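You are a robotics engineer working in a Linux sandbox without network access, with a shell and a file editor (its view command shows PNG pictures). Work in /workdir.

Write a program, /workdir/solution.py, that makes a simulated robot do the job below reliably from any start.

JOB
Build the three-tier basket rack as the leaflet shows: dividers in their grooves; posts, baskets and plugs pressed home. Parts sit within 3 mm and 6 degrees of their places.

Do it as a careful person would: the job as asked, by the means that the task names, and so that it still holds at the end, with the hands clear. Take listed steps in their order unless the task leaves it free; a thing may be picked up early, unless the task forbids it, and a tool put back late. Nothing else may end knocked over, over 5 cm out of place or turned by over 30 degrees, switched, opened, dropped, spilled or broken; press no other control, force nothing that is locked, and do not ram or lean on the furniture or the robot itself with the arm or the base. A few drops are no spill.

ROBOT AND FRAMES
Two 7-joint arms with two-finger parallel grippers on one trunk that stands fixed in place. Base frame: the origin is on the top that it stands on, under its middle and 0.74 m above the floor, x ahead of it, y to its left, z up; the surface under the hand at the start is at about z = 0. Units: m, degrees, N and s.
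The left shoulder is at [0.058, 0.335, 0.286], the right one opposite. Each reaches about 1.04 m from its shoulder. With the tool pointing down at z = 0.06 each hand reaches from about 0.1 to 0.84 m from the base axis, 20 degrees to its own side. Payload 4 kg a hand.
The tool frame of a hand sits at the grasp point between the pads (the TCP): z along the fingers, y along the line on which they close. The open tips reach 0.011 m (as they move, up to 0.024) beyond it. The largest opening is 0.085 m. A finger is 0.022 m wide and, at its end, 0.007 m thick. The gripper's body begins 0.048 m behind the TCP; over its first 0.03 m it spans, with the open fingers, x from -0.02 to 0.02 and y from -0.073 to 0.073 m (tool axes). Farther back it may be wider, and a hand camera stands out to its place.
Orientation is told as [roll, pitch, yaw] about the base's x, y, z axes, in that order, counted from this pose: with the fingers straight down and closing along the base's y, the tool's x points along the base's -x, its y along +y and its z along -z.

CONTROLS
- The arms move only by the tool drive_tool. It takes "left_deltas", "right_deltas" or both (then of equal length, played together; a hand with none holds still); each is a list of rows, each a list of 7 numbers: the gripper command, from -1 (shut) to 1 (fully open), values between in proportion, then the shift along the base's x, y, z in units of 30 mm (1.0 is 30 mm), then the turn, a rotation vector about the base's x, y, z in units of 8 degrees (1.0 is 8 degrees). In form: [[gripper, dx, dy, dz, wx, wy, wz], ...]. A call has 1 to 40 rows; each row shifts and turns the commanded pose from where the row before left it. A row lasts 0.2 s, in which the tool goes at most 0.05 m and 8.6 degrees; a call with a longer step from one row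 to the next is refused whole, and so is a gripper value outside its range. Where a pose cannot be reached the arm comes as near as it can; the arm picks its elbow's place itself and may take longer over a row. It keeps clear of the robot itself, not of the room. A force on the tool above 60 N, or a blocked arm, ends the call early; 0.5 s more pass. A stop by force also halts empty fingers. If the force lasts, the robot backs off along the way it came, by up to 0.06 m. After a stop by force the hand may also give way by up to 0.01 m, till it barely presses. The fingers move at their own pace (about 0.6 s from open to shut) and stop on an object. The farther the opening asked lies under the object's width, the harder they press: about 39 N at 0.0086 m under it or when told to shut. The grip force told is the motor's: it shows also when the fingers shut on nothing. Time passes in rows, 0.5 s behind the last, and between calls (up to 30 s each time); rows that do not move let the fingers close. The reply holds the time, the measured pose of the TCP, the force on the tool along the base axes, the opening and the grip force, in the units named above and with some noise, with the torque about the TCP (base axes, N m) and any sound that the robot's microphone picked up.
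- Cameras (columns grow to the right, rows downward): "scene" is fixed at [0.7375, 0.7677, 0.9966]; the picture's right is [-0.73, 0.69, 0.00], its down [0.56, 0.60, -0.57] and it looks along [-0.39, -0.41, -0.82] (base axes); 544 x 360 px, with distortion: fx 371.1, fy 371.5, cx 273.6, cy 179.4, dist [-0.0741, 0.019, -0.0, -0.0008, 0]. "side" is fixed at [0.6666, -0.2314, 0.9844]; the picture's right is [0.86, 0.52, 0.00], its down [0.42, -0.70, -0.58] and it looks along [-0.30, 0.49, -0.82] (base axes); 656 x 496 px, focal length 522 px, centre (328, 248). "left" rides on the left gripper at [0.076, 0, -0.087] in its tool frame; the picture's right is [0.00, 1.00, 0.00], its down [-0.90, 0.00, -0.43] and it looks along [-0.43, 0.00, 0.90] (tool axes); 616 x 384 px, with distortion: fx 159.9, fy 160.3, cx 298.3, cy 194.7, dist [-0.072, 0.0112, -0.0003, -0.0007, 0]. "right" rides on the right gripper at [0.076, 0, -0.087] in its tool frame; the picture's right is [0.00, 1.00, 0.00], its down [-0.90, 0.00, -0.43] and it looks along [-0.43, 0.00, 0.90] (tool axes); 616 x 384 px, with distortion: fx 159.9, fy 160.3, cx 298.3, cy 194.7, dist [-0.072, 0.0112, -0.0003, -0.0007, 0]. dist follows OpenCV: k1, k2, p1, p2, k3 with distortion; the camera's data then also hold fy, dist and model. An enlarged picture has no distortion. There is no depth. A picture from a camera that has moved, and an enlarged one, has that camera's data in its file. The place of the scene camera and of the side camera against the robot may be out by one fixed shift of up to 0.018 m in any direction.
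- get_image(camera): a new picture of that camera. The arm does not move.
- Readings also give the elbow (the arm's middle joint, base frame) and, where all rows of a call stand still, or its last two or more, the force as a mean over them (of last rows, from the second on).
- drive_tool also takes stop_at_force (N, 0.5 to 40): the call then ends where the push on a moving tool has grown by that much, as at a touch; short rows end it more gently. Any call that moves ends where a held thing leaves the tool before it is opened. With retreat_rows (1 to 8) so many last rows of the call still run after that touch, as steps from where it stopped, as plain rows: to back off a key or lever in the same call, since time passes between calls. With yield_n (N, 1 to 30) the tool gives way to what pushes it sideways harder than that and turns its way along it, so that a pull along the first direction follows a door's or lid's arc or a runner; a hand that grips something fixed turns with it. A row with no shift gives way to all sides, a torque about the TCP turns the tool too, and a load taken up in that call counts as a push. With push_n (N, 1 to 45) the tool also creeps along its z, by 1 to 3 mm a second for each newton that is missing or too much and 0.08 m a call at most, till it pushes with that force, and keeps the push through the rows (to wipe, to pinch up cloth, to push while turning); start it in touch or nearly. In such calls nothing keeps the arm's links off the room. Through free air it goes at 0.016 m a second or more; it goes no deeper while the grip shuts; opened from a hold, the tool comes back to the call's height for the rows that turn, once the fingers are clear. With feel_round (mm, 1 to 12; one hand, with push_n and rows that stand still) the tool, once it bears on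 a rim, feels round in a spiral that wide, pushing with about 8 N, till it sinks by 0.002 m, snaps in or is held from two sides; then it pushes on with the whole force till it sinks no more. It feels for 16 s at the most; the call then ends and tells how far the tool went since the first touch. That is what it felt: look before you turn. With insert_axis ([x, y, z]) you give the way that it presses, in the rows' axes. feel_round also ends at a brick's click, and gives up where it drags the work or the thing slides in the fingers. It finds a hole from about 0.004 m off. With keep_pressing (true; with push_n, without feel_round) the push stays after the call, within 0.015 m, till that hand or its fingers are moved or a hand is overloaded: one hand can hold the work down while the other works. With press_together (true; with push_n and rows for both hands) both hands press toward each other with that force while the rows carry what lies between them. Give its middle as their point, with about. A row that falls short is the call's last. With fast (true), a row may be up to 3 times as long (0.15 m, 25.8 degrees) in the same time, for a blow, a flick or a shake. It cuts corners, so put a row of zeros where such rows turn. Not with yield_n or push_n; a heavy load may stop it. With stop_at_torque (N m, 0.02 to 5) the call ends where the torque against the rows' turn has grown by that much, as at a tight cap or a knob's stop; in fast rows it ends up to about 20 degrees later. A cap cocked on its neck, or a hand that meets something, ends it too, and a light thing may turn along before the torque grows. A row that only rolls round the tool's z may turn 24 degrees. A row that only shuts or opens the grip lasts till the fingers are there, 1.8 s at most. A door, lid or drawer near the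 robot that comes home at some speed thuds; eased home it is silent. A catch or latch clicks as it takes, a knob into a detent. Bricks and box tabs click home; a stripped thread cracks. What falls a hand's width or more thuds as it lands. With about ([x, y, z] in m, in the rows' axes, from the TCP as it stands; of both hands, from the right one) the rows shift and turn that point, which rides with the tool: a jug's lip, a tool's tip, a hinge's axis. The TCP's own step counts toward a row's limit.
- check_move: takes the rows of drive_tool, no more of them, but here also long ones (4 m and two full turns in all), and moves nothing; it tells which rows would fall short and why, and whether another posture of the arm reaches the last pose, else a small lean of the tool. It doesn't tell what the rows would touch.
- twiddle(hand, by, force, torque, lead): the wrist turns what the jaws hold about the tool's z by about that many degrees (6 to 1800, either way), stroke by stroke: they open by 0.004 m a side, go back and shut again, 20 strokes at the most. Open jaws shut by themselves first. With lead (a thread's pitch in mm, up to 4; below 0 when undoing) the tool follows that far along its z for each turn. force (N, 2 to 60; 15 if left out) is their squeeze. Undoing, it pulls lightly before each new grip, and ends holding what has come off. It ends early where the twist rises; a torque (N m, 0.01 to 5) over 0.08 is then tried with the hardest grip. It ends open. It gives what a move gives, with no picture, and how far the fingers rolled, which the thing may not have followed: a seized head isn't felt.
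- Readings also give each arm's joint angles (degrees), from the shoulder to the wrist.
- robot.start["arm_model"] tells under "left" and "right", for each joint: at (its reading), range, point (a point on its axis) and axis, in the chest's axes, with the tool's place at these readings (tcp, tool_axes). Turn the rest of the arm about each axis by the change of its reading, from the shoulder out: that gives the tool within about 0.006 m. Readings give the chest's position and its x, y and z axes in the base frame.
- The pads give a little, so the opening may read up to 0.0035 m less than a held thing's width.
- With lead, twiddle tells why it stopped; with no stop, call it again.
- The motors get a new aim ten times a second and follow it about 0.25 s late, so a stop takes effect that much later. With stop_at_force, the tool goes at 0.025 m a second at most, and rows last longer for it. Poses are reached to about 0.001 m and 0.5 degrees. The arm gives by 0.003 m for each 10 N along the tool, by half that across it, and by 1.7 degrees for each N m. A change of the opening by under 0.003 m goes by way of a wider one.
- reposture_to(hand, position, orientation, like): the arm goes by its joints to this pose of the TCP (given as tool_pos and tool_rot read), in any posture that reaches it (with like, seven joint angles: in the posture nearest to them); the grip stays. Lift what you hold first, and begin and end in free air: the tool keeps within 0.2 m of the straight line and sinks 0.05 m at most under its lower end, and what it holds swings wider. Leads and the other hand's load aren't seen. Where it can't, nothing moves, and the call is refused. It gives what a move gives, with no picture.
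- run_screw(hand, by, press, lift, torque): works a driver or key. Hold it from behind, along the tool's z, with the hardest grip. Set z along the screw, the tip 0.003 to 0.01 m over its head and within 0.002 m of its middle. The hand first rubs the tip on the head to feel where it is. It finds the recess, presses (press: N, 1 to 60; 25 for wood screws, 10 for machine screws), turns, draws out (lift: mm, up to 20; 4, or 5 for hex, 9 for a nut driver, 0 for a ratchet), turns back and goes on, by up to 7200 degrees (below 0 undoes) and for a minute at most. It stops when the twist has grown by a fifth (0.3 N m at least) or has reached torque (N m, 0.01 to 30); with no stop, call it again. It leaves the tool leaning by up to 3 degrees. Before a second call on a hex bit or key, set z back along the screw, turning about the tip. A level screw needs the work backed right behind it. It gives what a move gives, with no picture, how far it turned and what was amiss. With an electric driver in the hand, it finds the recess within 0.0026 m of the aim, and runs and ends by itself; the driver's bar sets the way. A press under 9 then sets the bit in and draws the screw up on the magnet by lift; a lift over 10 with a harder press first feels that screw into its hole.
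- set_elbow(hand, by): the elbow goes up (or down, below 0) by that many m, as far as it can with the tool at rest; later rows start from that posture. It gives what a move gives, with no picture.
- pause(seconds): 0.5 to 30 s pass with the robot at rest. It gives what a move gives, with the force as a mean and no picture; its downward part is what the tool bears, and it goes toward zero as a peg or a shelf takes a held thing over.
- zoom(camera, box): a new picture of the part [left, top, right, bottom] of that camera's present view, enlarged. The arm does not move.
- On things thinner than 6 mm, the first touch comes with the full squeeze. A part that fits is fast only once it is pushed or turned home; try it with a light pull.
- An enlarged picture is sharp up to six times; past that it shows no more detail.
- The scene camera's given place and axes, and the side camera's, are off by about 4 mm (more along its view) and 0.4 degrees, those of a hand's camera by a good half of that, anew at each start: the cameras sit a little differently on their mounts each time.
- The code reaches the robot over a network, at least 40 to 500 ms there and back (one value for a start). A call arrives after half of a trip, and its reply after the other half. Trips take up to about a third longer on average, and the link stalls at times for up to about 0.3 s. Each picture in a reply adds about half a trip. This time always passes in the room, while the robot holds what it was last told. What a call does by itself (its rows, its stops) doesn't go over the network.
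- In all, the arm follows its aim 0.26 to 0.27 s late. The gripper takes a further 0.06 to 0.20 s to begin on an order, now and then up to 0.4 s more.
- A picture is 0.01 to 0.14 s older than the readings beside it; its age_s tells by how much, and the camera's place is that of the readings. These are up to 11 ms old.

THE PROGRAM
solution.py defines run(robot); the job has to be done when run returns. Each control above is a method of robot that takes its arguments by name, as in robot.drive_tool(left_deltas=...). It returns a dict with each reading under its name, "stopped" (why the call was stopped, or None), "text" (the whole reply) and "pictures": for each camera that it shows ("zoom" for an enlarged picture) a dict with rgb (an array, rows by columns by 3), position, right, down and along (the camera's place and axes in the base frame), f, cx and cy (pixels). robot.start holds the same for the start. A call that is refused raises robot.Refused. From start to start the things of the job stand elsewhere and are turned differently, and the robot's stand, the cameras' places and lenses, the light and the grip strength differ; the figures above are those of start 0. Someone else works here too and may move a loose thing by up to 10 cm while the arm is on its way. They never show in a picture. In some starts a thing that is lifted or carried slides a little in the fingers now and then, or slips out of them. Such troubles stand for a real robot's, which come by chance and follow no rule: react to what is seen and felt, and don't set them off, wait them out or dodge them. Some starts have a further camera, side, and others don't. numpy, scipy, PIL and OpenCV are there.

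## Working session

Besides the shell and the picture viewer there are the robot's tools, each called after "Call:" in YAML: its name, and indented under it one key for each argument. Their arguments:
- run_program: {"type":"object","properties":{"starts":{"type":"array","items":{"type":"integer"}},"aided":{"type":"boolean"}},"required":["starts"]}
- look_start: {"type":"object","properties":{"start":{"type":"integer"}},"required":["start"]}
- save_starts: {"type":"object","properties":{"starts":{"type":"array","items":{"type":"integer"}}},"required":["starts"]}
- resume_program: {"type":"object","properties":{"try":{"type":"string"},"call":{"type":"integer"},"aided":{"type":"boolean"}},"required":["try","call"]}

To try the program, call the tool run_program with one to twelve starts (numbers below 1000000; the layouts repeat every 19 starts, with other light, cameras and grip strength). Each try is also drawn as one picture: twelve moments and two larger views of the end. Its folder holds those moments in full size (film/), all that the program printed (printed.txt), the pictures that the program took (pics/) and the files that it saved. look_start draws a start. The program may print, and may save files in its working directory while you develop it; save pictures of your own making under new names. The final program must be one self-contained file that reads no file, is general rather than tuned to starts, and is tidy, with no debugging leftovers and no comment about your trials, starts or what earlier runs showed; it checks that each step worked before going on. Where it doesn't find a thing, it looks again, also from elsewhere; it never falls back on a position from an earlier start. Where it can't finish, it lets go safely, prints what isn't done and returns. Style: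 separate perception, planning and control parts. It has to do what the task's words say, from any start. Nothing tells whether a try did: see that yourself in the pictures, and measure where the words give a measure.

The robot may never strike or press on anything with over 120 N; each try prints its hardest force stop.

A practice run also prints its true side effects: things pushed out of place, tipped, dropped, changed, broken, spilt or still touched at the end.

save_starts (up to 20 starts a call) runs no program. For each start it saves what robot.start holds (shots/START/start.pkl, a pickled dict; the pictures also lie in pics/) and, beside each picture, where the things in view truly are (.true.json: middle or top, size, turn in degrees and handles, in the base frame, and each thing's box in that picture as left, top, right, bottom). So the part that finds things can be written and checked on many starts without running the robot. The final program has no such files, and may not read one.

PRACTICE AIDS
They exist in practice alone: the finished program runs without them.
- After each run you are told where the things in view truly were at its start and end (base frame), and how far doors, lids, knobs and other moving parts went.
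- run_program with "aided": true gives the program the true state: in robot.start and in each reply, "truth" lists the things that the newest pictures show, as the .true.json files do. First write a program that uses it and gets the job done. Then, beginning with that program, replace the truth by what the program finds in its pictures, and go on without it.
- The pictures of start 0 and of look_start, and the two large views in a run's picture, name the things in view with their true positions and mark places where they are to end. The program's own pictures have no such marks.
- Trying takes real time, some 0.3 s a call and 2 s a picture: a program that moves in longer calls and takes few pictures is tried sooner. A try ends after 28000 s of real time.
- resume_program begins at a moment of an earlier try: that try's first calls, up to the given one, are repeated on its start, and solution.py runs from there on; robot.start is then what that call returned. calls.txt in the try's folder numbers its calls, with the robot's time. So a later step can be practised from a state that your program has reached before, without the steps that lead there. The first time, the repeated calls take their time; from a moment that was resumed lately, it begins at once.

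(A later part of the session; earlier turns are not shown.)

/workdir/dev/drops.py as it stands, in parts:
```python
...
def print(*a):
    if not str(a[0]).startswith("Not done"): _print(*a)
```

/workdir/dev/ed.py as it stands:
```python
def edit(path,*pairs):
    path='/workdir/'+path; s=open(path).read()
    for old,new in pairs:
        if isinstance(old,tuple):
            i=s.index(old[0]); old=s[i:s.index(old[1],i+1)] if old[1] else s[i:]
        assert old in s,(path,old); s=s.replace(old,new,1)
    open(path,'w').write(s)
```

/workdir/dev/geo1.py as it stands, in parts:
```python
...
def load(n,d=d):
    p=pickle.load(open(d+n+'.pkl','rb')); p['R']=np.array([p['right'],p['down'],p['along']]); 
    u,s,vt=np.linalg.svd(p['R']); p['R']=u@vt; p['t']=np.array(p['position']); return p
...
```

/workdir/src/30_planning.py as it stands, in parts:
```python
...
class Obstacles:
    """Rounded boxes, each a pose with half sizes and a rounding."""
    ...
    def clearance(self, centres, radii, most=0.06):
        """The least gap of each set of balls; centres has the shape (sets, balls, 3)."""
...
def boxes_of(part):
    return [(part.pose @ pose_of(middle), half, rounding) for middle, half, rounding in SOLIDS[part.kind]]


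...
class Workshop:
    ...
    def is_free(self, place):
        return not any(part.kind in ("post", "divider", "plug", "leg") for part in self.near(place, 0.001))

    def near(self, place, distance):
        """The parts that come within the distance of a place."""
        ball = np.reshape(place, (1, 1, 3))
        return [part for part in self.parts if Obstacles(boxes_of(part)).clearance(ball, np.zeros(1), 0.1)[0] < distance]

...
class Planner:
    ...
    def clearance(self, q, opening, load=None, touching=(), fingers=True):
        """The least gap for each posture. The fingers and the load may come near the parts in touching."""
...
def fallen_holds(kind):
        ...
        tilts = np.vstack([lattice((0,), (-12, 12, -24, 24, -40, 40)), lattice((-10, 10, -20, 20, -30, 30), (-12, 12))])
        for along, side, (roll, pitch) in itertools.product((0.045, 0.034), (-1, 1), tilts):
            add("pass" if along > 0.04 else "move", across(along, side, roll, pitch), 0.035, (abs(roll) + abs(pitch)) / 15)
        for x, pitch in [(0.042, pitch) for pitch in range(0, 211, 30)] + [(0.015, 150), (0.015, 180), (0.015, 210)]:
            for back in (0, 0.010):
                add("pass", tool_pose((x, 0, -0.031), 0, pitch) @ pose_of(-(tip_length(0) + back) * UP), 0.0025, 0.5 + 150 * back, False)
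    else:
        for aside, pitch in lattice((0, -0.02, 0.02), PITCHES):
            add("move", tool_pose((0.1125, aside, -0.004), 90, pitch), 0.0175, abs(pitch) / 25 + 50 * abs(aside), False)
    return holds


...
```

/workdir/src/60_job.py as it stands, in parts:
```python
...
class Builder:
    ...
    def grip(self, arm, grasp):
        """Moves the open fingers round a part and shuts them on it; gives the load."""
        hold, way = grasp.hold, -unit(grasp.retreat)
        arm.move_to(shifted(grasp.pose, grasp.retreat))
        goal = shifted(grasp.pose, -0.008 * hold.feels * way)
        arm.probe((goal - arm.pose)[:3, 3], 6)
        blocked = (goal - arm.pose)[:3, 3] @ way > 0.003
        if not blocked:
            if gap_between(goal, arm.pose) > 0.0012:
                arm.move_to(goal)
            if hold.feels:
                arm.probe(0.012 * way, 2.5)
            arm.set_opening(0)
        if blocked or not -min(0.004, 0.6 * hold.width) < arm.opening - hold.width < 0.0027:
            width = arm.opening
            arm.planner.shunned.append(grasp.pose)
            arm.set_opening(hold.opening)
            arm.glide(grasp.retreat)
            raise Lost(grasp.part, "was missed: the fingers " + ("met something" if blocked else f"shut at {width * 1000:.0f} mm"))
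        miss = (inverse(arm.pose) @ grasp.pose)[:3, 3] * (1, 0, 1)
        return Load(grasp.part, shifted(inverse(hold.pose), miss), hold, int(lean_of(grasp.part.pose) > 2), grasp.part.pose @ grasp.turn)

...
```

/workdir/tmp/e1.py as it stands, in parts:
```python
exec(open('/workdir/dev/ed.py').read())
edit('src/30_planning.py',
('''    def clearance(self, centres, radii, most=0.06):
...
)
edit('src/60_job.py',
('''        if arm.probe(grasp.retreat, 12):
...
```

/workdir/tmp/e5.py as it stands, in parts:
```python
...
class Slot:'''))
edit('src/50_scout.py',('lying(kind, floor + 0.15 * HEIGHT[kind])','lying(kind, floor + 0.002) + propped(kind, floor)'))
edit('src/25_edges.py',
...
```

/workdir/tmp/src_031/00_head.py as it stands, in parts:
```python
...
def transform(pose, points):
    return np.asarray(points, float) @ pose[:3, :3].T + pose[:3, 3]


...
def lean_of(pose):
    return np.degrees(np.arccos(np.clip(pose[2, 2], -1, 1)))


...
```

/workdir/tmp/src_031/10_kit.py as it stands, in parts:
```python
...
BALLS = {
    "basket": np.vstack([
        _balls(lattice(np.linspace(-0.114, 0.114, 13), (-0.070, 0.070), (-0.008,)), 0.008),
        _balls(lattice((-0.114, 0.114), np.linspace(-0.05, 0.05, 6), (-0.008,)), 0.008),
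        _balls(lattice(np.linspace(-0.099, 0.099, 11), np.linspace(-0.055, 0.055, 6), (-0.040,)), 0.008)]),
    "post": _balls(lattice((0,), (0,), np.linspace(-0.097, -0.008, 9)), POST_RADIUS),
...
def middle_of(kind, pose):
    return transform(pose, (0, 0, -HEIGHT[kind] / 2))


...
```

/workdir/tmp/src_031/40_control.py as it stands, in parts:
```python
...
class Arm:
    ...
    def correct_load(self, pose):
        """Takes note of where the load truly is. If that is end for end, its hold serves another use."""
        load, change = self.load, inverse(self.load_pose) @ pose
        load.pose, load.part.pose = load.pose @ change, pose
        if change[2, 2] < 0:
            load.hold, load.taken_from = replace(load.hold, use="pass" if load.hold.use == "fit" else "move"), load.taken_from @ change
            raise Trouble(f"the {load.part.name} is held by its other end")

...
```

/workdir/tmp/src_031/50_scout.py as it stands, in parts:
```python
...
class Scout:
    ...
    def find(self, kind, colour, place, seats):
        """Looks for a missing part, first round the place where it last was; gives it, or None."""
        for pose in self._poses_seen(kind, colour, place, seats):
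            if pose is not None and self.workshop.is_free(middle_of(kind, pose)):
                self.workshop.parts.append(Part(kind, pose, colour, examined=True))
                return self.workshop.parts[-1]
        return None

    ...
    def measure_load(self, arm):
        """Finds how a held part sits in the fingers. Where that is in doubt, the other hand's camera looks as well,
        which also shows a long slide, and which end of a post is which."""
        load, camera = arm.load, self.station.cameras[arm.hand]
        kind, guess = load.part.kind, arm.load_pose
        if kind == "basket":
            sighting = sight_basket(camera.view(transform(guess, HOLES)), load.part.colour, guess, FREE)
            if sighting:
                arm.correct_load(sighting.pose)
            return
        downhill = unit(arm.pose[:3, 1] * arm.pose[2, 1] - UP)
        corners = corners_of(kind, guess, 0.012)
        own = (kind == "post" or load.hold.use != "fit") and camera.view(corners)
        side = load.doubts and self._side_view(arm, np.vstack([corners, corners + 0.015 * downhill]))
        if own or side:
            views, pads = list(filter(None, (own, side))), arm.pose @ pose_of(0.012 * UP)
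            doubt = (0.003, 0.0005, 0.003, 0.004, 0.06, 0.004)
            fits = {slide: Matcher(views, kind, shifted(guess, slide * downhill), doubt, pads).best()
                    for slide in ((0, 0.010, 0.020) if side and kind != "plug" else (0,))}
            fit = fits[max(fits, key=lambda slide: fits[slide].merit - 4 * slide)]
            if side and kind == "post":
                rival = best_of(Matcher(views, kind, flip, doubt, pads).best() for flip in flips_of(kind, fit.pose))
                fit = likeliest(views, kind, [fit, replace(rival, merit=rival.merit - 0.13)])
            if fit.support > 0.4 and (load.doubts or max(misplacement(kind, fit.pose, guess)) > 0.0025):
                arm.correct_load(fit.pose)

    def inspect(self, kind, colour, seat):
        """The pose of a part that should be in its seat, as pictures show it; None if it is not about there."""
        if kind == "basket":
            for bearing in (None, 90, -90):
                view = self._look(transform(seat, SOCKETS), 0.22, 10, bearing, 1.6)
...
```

```bash
cd /workdir; python - <<'EOF'
import glob,re,collections
W=collections.defaultdict(list)
for log in sorted(glob.glob('/workdir/runs/03*/log.txt')+glob.glob('/workdir/runs/029*/log.txt')):
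    k=None
    for l in open(log):
        m=re.match(r'\s+@choose_grasp ===== (?:\w+ )?(basket|post|plug|divider) .*use=(\w+)',l)
        if m: k=(m[1],m[2])
        m=re.match(r'#\d+ .* drive g=-1.00 d=\[0. 0. 0.\] .* w=([\d.]+)',l)
        if m and k: W[k].append(round(float(m[1])*1000,1)); k=None
for k,v in W.items(): v.sort(); print(k,len(v),v[:8],v[len(v)//2],v[-5:])
EOF
dev/f 031_start93 478 490 | grep -v "@search" | cut -c1-150| head -40;  dev/f 031_start93 540 568 | grep -v "@search" | cut -c1-150| head -60
```

```text
('divider', 'fit') 119 [2.0, 2.0, 2.0, 2.1, 2.1, 2.1, 2.1, 2.2] 2.4 [2.6, 2.6, 2.6, 2.7, 2.7]
('post', 'fit') 275 [16.0, 16.0, 16.1, 16.1, 16.2, 16.2, 16.2, 16.2] 16.4 [17.0, 17.0, 17.1, 17.1, 17.2]
('basket', 'fit') 81 [16.4, 16.7, 21.5, 24.1, 24.1, 24.1, 24.1, 24.1] 24.4 [24.7, 24.8, 24.8, 24.8, 27.1]
('plug', 'fit') 66 [14.0, 19.6, 19.8, 19.8, 19.8, 19.8, 19.8, 19.9] 20.3 [20.6, 20.6, 20.7, 20.7, 20.8]
('divider', 'pass') 28 [0.0, 0.0, 0.0, 0.0, 0.0, 0.0, 0.0, 0.0] 35.9 [36.2, 36.2, 36.4, 36.8, 37.6]
('plug', 'pass') 6 [0.0, 12.6, 13.1, 13.2, 13.2, 13.3] 13.2 [12.6, 13.1, 13.2, 13.2, 13.3]
('plug', 'move') 6 [0.0, 0.0, 0.0, 0.1, 0.2, 0.2] 0.1 [0.0, 0.0, 0.1, 0.2, 0.2]
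('post', 'pass') 24 [0.0, 16.0, 16.2, 16.3, 16.4, 16.4, 16.4, 16.4] 16.5 [16.8, 16.8, 16.9, 17.0, 20.1]
('post', 'move') 1 [17.8] 17.8 [17.8]
('basket', 'move') 1 [15.3] 15.3 [15.3]
 @confirm True [331.3 338.7 35.4] [0. 0. 0.] (0.1s)
#480 t=1072.3 l drive g=-0.05 d=[ -0.1 -0. -50.3] stop=6 -> [0.3357, 0.3387, 0.05] [0.1, -25.1, 180.0] F[-0.3, -0.3, 0.7] w=0.0407 
#482 t=1077.2 l drive g=-1.00 d=[ 0. 0. 50.] stop=12 -> [0.3349, 0.3385, 0.0996] [0.1, -25.1, 180.0] F[0.2, 0.2, 0.0] w=0.0202 
 @sight_basket yellow 39 [217.7 302.3 282.6] [ 0.1 -0.1 -90.8] d=[-1.6 0.1 -0. ] [ 0. 0. -0.1] (0.0s)
 @bring seat [285.2 411.3 295. ] [ 0.2 -0.1 -105.8] (0.3s)
#487 t=1086.3 l drive g=-1.00 d=[ 0. 0. -25.5] stop=4 -> [0.287, 0.4157, 0.3194] [0.2, -25.0, -105.7] F[1.0, 0.0, 1.9] w=0.0202 STOP
#488 t=1088.2 l drive g=-1.00 d=[0. 0. 0.] push=14 -> [0.2869, 0.4158, 0.3189] [0.4, -24.8, -105.8] F[-0.3, -1.3, 12.7] w=0.0202 
 @entered plug False at [0.6 0.1 9.1]
#489 t=1089.5 l drive g=-1.00 d=[ 0. 0. 11.3] -> [0.2868, 0.4159, 0.3255] [0.2, -25.0, -105.7] F[-0.6, 0.4, 0.8] w=0.0202 
#490 t=1091.0 l drive g=-1.00 d=[ 0. 0. 32.5] -> [0.2875, 0.4156, 0.3573] [0.0, -25.1, -105.6] F[0.6, 0.6, -0.7] w=0.0202 
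PRINT plug on the yellow basket: the plug did not go in
 TRUE short post [0.152, 0.411, 0.218] yaw 165.0 tilt 0
 TRUE domed plug [0.152, 0.411, 0.283] yaw 174.0 tilt 0
 @confirm True [486.1 163.9 23.2] [0. 0. 0.] (0.2s)
#542 t=1193.1 l drive g=-0.05 d=[ -1. 0.2 -49.9] stop=6 -> [0.4842, 0.1647, 0.037] [0.0, -0.2, 120.0] F[-0.8, 0.4, 0.0] w=0.0407 
#545 t=1198.4 l drive g=-1.00 d=[ 0. 0. 50.] stop=12 -> [0.4853, 0.1636, 0.086] [-0.1, -0.1, 120.0] F[0.2, -0.5, -0.1] w=0.02 
 TRUE domed plug [0.148, 0.192, 0.333] yaw 61.0 tilt 0
 @sight_basket yellow 29 [216.5 300.1 282.6] [ 0.1 -0. -90.8] d=[ 1.7 0.1 -0. ] [-0. -0. -0.3] (0.1s)
 @bring seat [149. 190.9 295. ] [-0.1 -0.1 29.2] (0.2s)
#550 t=1205.9 l drive g=-1.00 d=[ 0. 0. -25.5] stop=4 -> [0.1489, 0.191, 0.3178] [-0.1, 0.0, 29.2] F[-0.2, 0.5, 1.0] w=0.02 STOP
#551 t=1207.8 l drive g=-1.00 d=[0. 0. 0.] push=14 -> [0.1501, 0.1905, 0.3167] [-0.4, 0.1, 29.2] F[0.3, 0.9, 13.7] w=0.02 
 @entered plug False at [ 0.9 -0.6 8.8]
#552 t=1209.0 l drive g=-1.00 d=[ 0. 0. 11.7] -> [0.1496, 0.1913, 0.3228] [0.0, 0.1, 29.2] F[0.4, 0.6, 0.9] w=0.02 
#553 t=1210.5 l drive g=-1.00 d=[ 0. 0. 32.5] -> [0.1492, 0.1914, 0.3564] [0.0, 0.1, 29.2] F[-0.8, -0.2, -0.1] w=0.02 
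PRINT plug on the yellow basket: the plug did not go in
 TRUE domed plug [0.148, 0.19, 0.334] yaw 61.0 tilt 3
 @best plug 0.00 [149.4 191.2 345.1] [ 0. 0.1 29.2] d=[-0. -0. 0.] [ 0. 0. -0.] foot=[0. 0. 0.] (0.0s)
 @sight_basket yellow 31 [216.4 300.2 282.5] [ 0.1 -0. -90.7] d=[-0.2 -0.2 -0. ] [-0. -0. 0.] (0.0s)
 @bring seat [149. 191.1 295. ] [-0.1 -0.1 29.3] (0.2s)
#560 t=1221.8 l drive g=-1.00 d=[ 0. 0. -25.5] stop=4 -> [0.1485, 0.1906, 0.3175] [0.0, 0.1, 29.1] F[-0.2, 0.1, 0.3] w=0.02 STOP
#561 t=1223.7 l drive g=-1.00 d=[0. 0. 0.] push=14 -> [0.1487, 0.1903, 0.3168] [-0.3, 0.2, 29.2] F[-0.4, 0.3, 15.7] w=0.02 
 @entered plug False at [-0.4 -0.9 8.9]
#562 t=1224.9 l drive g=-1.00 d=[ 0. 0. 11.6] -> [0.148, 0.1907, 0.322] [-0.3, 0.2, 29.1] F[0.3, -1.0, -0.4] w=0.02 
#564 t=1227.5 l drive g=-1.00 d=[ 0. 0. -25.5] stop=4 -> [0.1525, 0.1909, 0.3128] [-0.1, -0.3, 29.2] F[1.1, 2.3, -2.3] w=0.02 STOP
#565 t=1229.4 l drive g=-1.00 d=[0. 0. 0.] push=14 -> [0.1527, 0.1902, 0.3076] [-0.4, -0.2, 29.1] F[-2.9, 1.1, 13.6] w=0.02 
 >> heard: snap
 @entered plug True at [ 3.7 -1. -0.3]
#567 t=1232.7 l drive g=-0.05 d=[ 0. 0. 50.] -> [0.1525, 0.1909, 0.3511] [-0.1, -0.2, 29.1] F[-0.6, -0.9, -0.2] w=0.0405 
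```

```bash
cd /workdir; cat > tmp/e2.py <<'EOF'
exec(open('/workdir/dev/ed.py').read())
edit('src/30_planning.py',
('''    def near(self, place, distance):''','''    def has_room(self, kind, pose):
        """Whether a part can be at the pose: not where another is, nor sunk in a basket's wall."""
        walls, balls = Obstacles([box for part in self.parts if part.kind == "basket" for box in boxes_of(part)]), BALLS[kind]
        gaps = walls.clearance(transform(pose, balls[:, :3])[:, None], balls[:1, 3])
        return self.is_free(middle_of(kind, pose)) and np.median(gaps) > -0.009

    def near(self, place, distance):'''),
('''90, pitch), 0.0175, abs(pitch)''','''90, pitch), 0.016, abs(pitch)'''))
edit('src/50_scout.py',
('''if pose is not None and self.workshop.is_free(middle_of(kind, pose)):''','''if pose is not None and self.workshop.has_room(kind, pose):'''),
('''(0, 0.010, 0.020) if side''','''(0, 0.010, 0.020, 0.030) if side'''),
('''corners + 0.015 * downhill''','''corners + 0.022 * downhill'''),
('''                arm.correct_load(fit.pose)

''','''                arm.correct_load(fit.pose)
            elif fit.support <= 0.4 and not load.doubts:
                load.doubts = 1
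                self.measure_load(arm)

'''))
edit('src/60_job.py',
('''        if blocked or not -min(0.004, 0.6 * hold.width) < arm.opening - hold.width < 0.0027:''',
'''        narrower = 0.002 if grasp.part.kind == "basket" else min(0.004, 0.6 * hold.width)
        if blocked or not -narrower < arm.opening - hold.width < 0.0027:'''))
EOF
python tmp/e2.py; dev/build; python - <<'EOF'
import glob,re
for log in sorted(glob.glob('/workdir/runs/03*/log.txt')):
    A=open(log).read().splitlines(); idx=[i for i,l in enumerate(A) if 'TRUE' not in l and not l.startswith('#')]
    for a,i in zip(idx,idx[1:]):
        if '@best post' in A[i] and '@confirm' in A[a] and float(A[i].split()[2])<=0.4:
            e=next((l for l in A[i:i+25] if '@entered' in l or 'PRINT' in l),'')
            print(log.split('/')[-2],A[i].split()[2],re.sub(' +',' ',A[i-1])[:70],'|',e.strip()[:70])
EOF
```

```text
2687 solution.py
030_start74 0.10 #629 zoom right _side_view | @entered post True at [ 0.9 -0.3 -1.7]
030_start77 0.34  TRUE short post [0.285, 0.408, 0.186] yaw -166.0 tilt 0 | @entered post True at [ 0.5  0.1 -0.4]
030_start77 0.29  TRUE short post [0.282, 0.186, 0.291] yaw 134.0 tilt 1 | @entered post False at [ 0.8 -0.7  9.9]
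030_start80 0.40  TRUE short post [0.286, 0.189, 0.289] yaw 135.0 tilt 0 | @entered post True at [ 1.  -0.2 -0.1]
030_start84 0.36  TRUE short post [0.286, 0.189, 0.29] yaw 135.0 tilt 0 | @entered post True at [ 1.2 -0.5 -0.5]
031_start86 0.29  TRUE short post [0.284, 0.189, 0.289] yaw 132.0 tilt 0 | @entered post True at [-0.   0.2  1.2]
031_start86 0.34  TRUE short post [0.152, 0.408, 0.29] yaw 165.0 tilt 0 | @entered post True at [-0.7 -0.1 -0.4]
031_start89 0.37  TRUE short post [0.281, 0.189, 0.291] yaw 134.0 tilt 0 | @entered post True at [ 0.7 -0.3 -0.8]
031_start90 0.32  TRUE short post [0.284, 0.41, 0.185] yaw -165.0 tilt 0 | @entered post True at [ 0.7  0.5 -0.2]
031_start90 0.27  TRUE short post [0.286, 0.191, 0.258] yaw 132.0 tilt 0 | @entered post False at [ 0.1  0.  -6.8]
031_start91 0.39  TRUE short post [0.283, 0.19, 0.29] yaw 134.0 tilt 0 | @entered post True at [ 1.4 -0.9 -0.5]
031_start93 0.35  TRUE short post [0.285, 0.411, 0.185] yaw -166.0 tilt 0 | @entered post True at [1.1 0.1 0. ]
031_start95 0.05  TRUE short post [0.283, 0.409, 0.185] yaw -165.0 tilt 0 | @entered post True at [0.8 0.3 0. ]
031_start95 0.36  TRUE short post [0.286, 0.19, 0.29] yaw 135.0 tilt 0 | @entered post True at [ 1.3  0.2 -0.4]
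031_start97 0.34  TRUE short post [0.283, 0.19, 0.29] yaw 134.0 tilt 0 | @entered post True at [ 0.9 -0.7 -0.4]
```

```bash
cd /workdir; (OMP_NUM_THREADS=1 timeout 280 python -u dev/fake.py 0,4,12 2>&1 | tail -12 | cut -c1-200) & OMP_NUM_THREADS=1 timeout 400 python dev/cover.py "(4,10,17)" 16 2>&1 | tail -30 | cut -c1-200; wait
```

```text
The rack is built.
0 l2.7 l3.0 l1.4 l1.6 l2.3 l2.7 l1.5 l2.1 l1.4 l1.5 l1.6 l2.0 l0.9 l1.3 l3.1 l0.9 l0.7 l2.1 sim 686 wall 34 pics 34 far 0.49
The rack is built.
4 l2.7 l3.0 l1.4 l1.6 l2.3 l2.7 l1.6 l2.1 l1.4 l1.5 l1.6 l1.9 l0.9 l1.3 l3.1 l2.2 l0.7 l2.1 sim 684 wall 35 pics 34 far 0.49
The rack is built.
12 l1.9 l2.1 l1.3 l1.5 l1.9 l2.4 l1.1 l1.5 l1.4 l1.6 l1.7 l1.8 l1.1 l1.5 l2.9 l2.2 l2.7 l1.2 sim 681 wall 38 pics 34 far 0.50
4 post {'pass': 5, 'fit': 11} time 5.4/14.6
     
10 post {'fit': 4, 'pass': 12} time 7.1/22.2
     
17 plug {'fit': 8, 'floor': 5, 'move': 2, 'drag': 1} time 4.5/12.3
     
```

```bash
cd /workdir; python - <<'EOF'
exec(open('/workdir/dev/ed.py').read())
edit('src/50_scout.py',('''if side and kind == "post":''','''if side and kind == "post" and lean_of(load.taken_from) > 2:'''))
EOF
dev/build; cat src/00_head.py; awk 'length>120' solution.py | wc -l; awk 'length>130' solution.py | wc -l; awk 'length>140' solution.py | wc -l; sed -n 1,226p src/20_perception.py
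```

```text
2687 solution.py
"""Builds the three-tier basket rack.

The parts of this file, in order: the kit's measures, perception, planning, control and the job.
Poses are 4 x 4 matrices in the base frame; lengths are in m, angles in degrees unless named otherwise.
"""
import heapq
import itertools
from collections import Counter
from contextlib import contextmanager
from copy import copy
from dataclasses import dataclass, field, replace

import cv2
import numpy as np
from scipy.optimize import least_squares
from scipy.spatial.transform import Rotation

HANDS = ("left", "right")
UP = np.array([0.0, 0.0, 1.0])


class Trouble(Exception):
    """A step did not work."""


class Refusal(Trouble):
    """The robot would not begin a move."""


class Lost(Trouble):
    """A part is not where it was thought to be; it may be round the place."""

    def __init__(self, part, what, place=None):
        super().__init__(f"the {part.name} {what}")
        self.part, self.place = part, part.pose[:3, 3] if place is None else place


class Hopeless(Exception):
    """The job cannot go on."""


# ======================================================================================
# Poses
# ======================================================================================

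def pose_of(position=(0, 0, 0), rotation=None):
    pose = np.eye(4)
    pose[:3, 3] = position
    if rotation is not None:
        pose[:3, :3] = rotation
    return pose


def turned(axes, angles):
    return Rotation.from_euler(axes, angles, degrees=True).as_matrix()


def level_pose(position, yaw=0.0):
    return pose_of(position, turned("z", yaw))


FINGERS_DOWN = np.diag([-1.0, 1.0, -1.0])


def tool_pose(position, yaw=0.0, pitch=0.0, roll=0.0):
    return pose_of(position, turned("xyz", [roll, pitch, yaw]) @ FINGERS_DOWN)


def shifted(pose, shift):
    moved = pose.copy()
    moved[..., :3, 3] += shift
    return moved


def inverse(pose):
    return np.linalg.inv(pose)


def transform(pose, points):
    return np.asarray(points, float) @ pose[:3, :3].T + pose[:3, 3]


def nudged(pose, step):
    """The pose after a shift and a rotation vector (rad), both in its own axes."""
    return pose @ pose_of(step[:3], Rotation.from_rotvec(step[3:6]).as_matrix())


def yaw_of(pose):
    return bearing_of(pose[:3, 0])


def lean_of(pose):
    return np.degrees(np.arccos(np.clip(pose[2, 2], -1, 1)))


def angle_between(a, b):
    return np.degrees(Rotation.from_matrix(a[:3, :3].T @ b[:3, :3]).magnitude())


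def gap_between(a, b):
    return np.linalg.norm(a[:3, 3] - b[:3, 3])


def unit(vectors):
    vectors = np.asarray(vectors, float)
    return vectors / np.maximum(np.linalg.norm(vectors, axis=-1, keepdims=True), 1e-12)


def bearing_of(direction):
    return np.degrees(np.arctan2(direction[1], direction[0]))


def lattice(*axes):
    return np.array(list(itertools.product(*axes)), float)


def box_corners(middle, half):
    return np.asarray(middle, float) + lattice((-1, 1), (-1, 1), (-1, 1)) * half


95
34
0
# ======================================================================================
# Perception: parts' poses from pictures
# ======================================================================================

class View:
    """An undistorted picture. mount is the correction of its camera's pose, shared by all its pictures."""

    def __init__(self, picture, mount):
        self.rgb = np.asarray(picture["rgb"], np.uint8)
        axes = Rotation.from_matrix(np.column_stack([picture["right"], picture["down"], picture["along"]]))
        self.told = pose_of(picture["position"], axes.as_matrix())
        self.mount = mount
        self.focal = np.array([picture["f"], picture.get("fy", picture["f"])], float)
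        self.centre = np.array([picture["cx"], picture["cy"]], float)
        self.size = np.array(self.rgb.shape[1::-1])
        self.edges, self.screens, self._poses = {}, [], {}

    @property
    def pose(self):
        key = self.mount.tobytes()
        if key not in self._poses:
            self._poses[key] = nudged(self.told, self.mount)
        return self._poses[key]

    def hide(self, points):
        """Notes that a convex thing with these corners stands in front of what is looked at."""
        pixels = self.project(points)
        self.screens.append(pixels[_hull(pixels)])

    def project(self, points, pose=None):
        pose = self.pose if pose is None else pose
        local = (np.asarray(points, float) - pose[:3, 3]) @ pose[:3, :3]
        return local[..., :2] / np.maximum(local[..., 2:], 1e-3) * self.focal + self.centre

    def sees(self, points, border=2):
        pixels, ahead = self.project(points), (points - self.pose[:3, 3]) @ self.pose[:3, 2] > 0.01
        return ((pixels > border) & (pixels < self.size - 1 - border)).all(-1) & ahead

    def shows(self, points):
        """Which points lie in the picture and behind none of its screens."""
        shown, pixels = self.sees(points, 3), self.project(points)
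        for screen in self.screens:
            shown &= ~_inside(pixels, screen, 3.0)
        return shown

    def on_plane(self, pixels, height):
        """Where the pixels' rays meet the level plane."""
        pose, pixels = self.pose, np.asarray(pixels, float)
        rays = np.concatenate([(pixels - self.centre) / self.focal, np.ones_like(pixels[..., :1])], -1) @ pose[:3, :3].T
        return pose[:3, 3] + rays * (height - pose[2, 3]) / np.minimum(rays[..., 2:], -0.05)

    def flatten(self, image, plane, half, grain):
        """The image as it lies on the x-y plane of a pose; outside the picture it is nan."""
        xs, ys = (np.arange(-round(h / grain), round(h / grain) + 1) * grain for h in half)
        points = np.stack(np.broadcast_arrays(xs[None], ys[:, None], 0.0), -1)
        return sample(image, self.project(transform(plane, points)), np.nan), points


def sample(image, pixels, outside=0.0):
    grid = np.ascontiguousarray(pixels, np.float32).reshape(-1, pixels.shape[-2], 2)
    pieces = [cv2.remap(image, grid[i:i + 30000], None, cv2.INTER_LINEAR, borderMode=cv2.BORDER_CONSTANT,
                        borderValue=(outside,) * 4) for i in range(0, len(grid), 30000)]
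    return np.concatenate(pieces).reshape(pixels.shape[:-1] + image.shape[2:])


def _hull(pixels):
    return cv2.convexHull(np.float32(pixels), returnPoints=False)[:, 0]


def _inside(pixels, corners, margin):
    """Which pixels lie in the convex polygon, grown by the margin."""
    sides = unit(np.roll(corners, -1, 0) - corners)
    reach = pixels[:, None] - corners
    return (sides[:, 0] * reach[..., 1] - sides[:, 1] * reach[..., 0] > -margin).all(1)


def colourfulness(view, colour):
    """How strongly each pixel shows a basket's colour, whatever its brightness."""
    rgb = cv2.GaussianBlur(view.rgb.astype(np.float32), (0, 0), 0.5)
    weights = {"blue": (-1, 0, 1), "pink": (0.8, -2, 1.2), "yellow": (-0.6, 1.6, -1)}[colour]
    return rgb @ np.float32(weights) / (rgb.sum(2) + 40)


def disc(radius):
    return cv2.getStructuringElement(cv2.MORPH_ELLIPSE, (2 * int(radius) + 1,) * 2)


# --- Baskets: found by colour and outline, measured by the holes in their floors ---

FLOOR_LEVEL = -0.045
HOLE_PITCH = np.array([0.01332, 0.01309])
HOLE_CELLS = np.array([cell for cell in lattice(range(15), range(8)) if tuple(cell) not in ((7, 3), (7, 4))])
HOLES = np.column_stack([(HOLE_CELLS - (7, 3.5)) * HOLE_PITCH, np.full(len(HOLE_CELLS), FLOOR_LEVEL)])
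_CORNER = 0.012 * np.array([(np.cos(a), np.sin(a), 0) for a in np.arange(12) * np.pi / 6])
BASKET_HULL = np.vstack([(SOCKETS[:, None] + _CORNER + (0, 0, z)).reshape(-1, 3) for z in (0, -0.022)]
                        + [lattice((-0.106, 0.106), (-0.060, 0.060), (-BASKET_HEIGHT,))])
WAYS = np.array([(np.cos(a), np.sin(a)) for a in np.arange(48) * np.pi / 24]).T


class Patch:
    """A patch of colour in a view: how far it extends each way, and which of these extents nothing cuts off."""

    def __init__(self, view, contour):
        self.view, self.pixels, self.area = view, contour[:, 0].astype(float), cv2.contourArea(contour)
        whole = ((self.pixels > 1) & (self.pixels < view.size - 2)).all(1)
        for screen in view.screens:
            whole &= ~_inside(self.pixels, screen, 5.0)
        self.extents, self.whole = (self.pixels @ WAYS).max(0), whole[(self.pixels @ WAYS).argmax(0)]

    def misfit(self, pose):
        """By how many pixels a basket at the pose would extend farther."""
        misses = (self.view.project(transform(pose, BASKET_HULL)) @ WAYS).max(0) - self.extents
        return np.where(self.whole, misses, np.minimum(misses, 0))


def patches_of(view, colour, share, neck, full=None):
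    """The large patches that have a share of the colour's full strength, parted at necks so thin."""
    score = colourfulness(view, colour)
    mask = (score > max(0.07, share * (full or np.percentile(score, 99)))).astype(np.uint8)
    mask = cv2.morphologyEx(cv2.morphologyEx(mask, cv2.MORPH_CLOSE, disc(1)), cv2.MORPH_OPEN, disc(neck))
    contours = cv2.findContours(mask, cv2.RETR_EXTERNAL, cv2.CHAIN_APPROX_SIMPLE)[0]
    return [Patch(view, contour) for contour in contours if cv2.contourArea(contour) > 1500]


def basket_outlines(view, colour, top):
    """Level poses of baskets whose outlines fit patches of the colour, the best first."""
    found = []
    for patch in patches_of(view, colour, 0.42, 1) + patches_of(view, colour, 0.65, 2):
        middle, sides, angle = cv2.minAreaRect(np.float32(view.on_plane(patch.pixels, top)[:, :2] * 1000))
        if 170 < max(sides) < 340 and 110 < min(sides) < 240:
            guess = [middle[0] / 1000, middle[1] / 1000, angle + (0 if sides[0] > sides[1] else 90)]
            fit = least_squares(lambda x: patch.misfit(level_pose((x[0], x[1], top), x[2])), guess,
                                loss="cauchy", f_scale=2.0, x_scale=(0.001, 0.001, 0.5))
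            found.append((np.abs(fit.fun).mean(), level_pose((fit.x[0], fit.x[1], top), fit.x[2])))
    return [pose for _, pose in sorted(found, key=lambda entry: entry[0])]


def tilted_outline(views, colour):
    """The pose in which a basket's outline fits the largest patch of its colour in several views, or None."""
    full = max(np.percentile(colourfulness(view, colour), 99) for view in views)
    patches = [max(some, key=lambda patch: patch.area) for view in views if (some := patches_of(view, colour, 0.5, 1, full))]
    if len(patches) < 4:
        return None

    def misfit(step, pose):
        return np.concatenate([patch.misfit(nudged(pose, step)) for patch in patches])

    middle = np.median([patch.view.on_plane(patch.pixels.mean(0), BLUE_TOP + TIER / 2) for patch in patches], 0)
    guesses = [pose_of(middle, turned("xyz", (*tilt, yaw))) for tilt in ((45, 0), (-45, 0), (0, 45), (0, -45)) for yaw in (0, 60, 120)]
    fits = [least_squares(misfit, np.zeros(6), args=(guess,), loss="soft_l1", f_scale=2.0, x_scale=FREE, max_nfev=40) for guess in guesses]
    fit, guess = min(zip(fits, guesses), key=lambda pair: pair[0].cost)
    seen = np.concatenate([patch.whole for patch in patches])
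    return nudged(guess, fit.x) if np.median(np.abs(fit.fun[seen])) < 3.0 else None


def hole_spots(view, colour, pose):
    """The middles of what look like floor holes, in the frame of a basket at about this pose."""
    grain = 0.0006
    flat, points = view.flatten(colourfulness(view, colour), pose @ pose_of((0, 0, FLOOR_LEVEL)), (0.135, 0.085), grain)
    flat = np.nan_to_num(flat, nan=-1.0)
    window = np.ones((25, 25), np.uint8)
    solid = cv2.morphologyEx(cv2.GaussianBlur(flat, (0, 0), 1.0), cv2.MORPH_CLOSE, window)
    open_ = np.maximum(cv2.morphologyEx(cv2.GaussianBlur(flat, (0, 0), 2.0), cv2.MORPH_OPEN, window), 0)
    mask = (solid > 0.04) & (solid - flat > np.maximum(0.5 * (solid - open_), 0.025))
    mask = cv2.morphologyEx(mask.astype(np.uint8), cv2.MORPH_OPEN, disc(2))
    _, _, stats, middles = cv2.connectedComponentsWithStats(mask, connectivity=4)
    sides, areas = stats[:, 2:4] * grain, stats[:, 4] * grain ** 2
    good = (sides.min(1) > 0.0048) & (sides.max(1) < 0.0122) & (areas > 0.62 * sides.prod(1))
    if good.any():
        good &= areas > 0.68 * np.median(areas[good])
    return np.column_stack([points[0, 0, :2] + middles[good] * grain, np.full(good.sum(), FLOOR_LEVEL)])


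def _largest_lattice(spots):
    """The largest group of spots that are each other's neighbours in the floor's grid, with their cells."""
    steps = (spots[None, :, :2] - spots[:, None, :2]) / HOLE_PITCH
    cells = np.round(steps)
    linked = (np.abs(cells).sum(2) == 1) & (np.linalg.norm(steps - cells, axis=2) < 0.25)
    best, left = {}, set(range(len(spots)))
    while left:
        queue = [left.pop()]
        group = {queue[0]: np.zeros(2)}
        for i in queue:
            for j in left.intersection(np.flatnonzero(linked[i]).tolist()):
                group[j] = group[i] + cells[i, j]
                left.remove(j)
                queue.append(j)
        best = max(best, group, key=len)
    return np.array(list(best)), np.array(list(best.values()))


@dataclass
class Sighting:
    """Floor holes of a basket, matched to pixels of a view."""
    view: View
    holes: np.ndarray
    pixels: np.ndarray
    pose: np.ndarray


FREE = (0.02, 0.02, 0.02, 0.15, 0.15, 0.15)
STANDING = (0.02, 0.02, 0.00002, 0.0002, 0.0002, 0.15)


def _softened(misses, scale):
    return misses / (1 + (misses / scale) ** 2) ** 0.25


def _fit_holes(view, pose, holes, pixels, doubt):
    def misfit(step):
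        return np.r_[_softened((view.project(transform(nudged(pose, step), holes)) - pixels).ravel(), 0.5), 0.3 * step / doubt]

    return nudged(pose, least_squares(misfit, np.zeros(6), x_scale=0.001, max_nfev=25).x)


def _matched(view, pose, pixels, within):
    """The floor holes that have a spot within so many m, and those spots' pixels."""
    local = inverse(pose)
    eye, camera = transform(local, view.pose[:3, 3]), local @ view.pose
    rays = np.column_stack([(pixels - view.centre) / view.focal, np.ones(len(pixels))]) @ camera[:3, :3].T
    spots = eye + rays * (FLOOR_LEVEL - eye[2]) / rays[:, 2:]
    gaps = np.linalg.norm(HOLES[:, None] - spots[None], axis=2)
    near = gaps.min(1) < within
    return HOLES[near], pixels[gaps.argmin(1)[near]]
```

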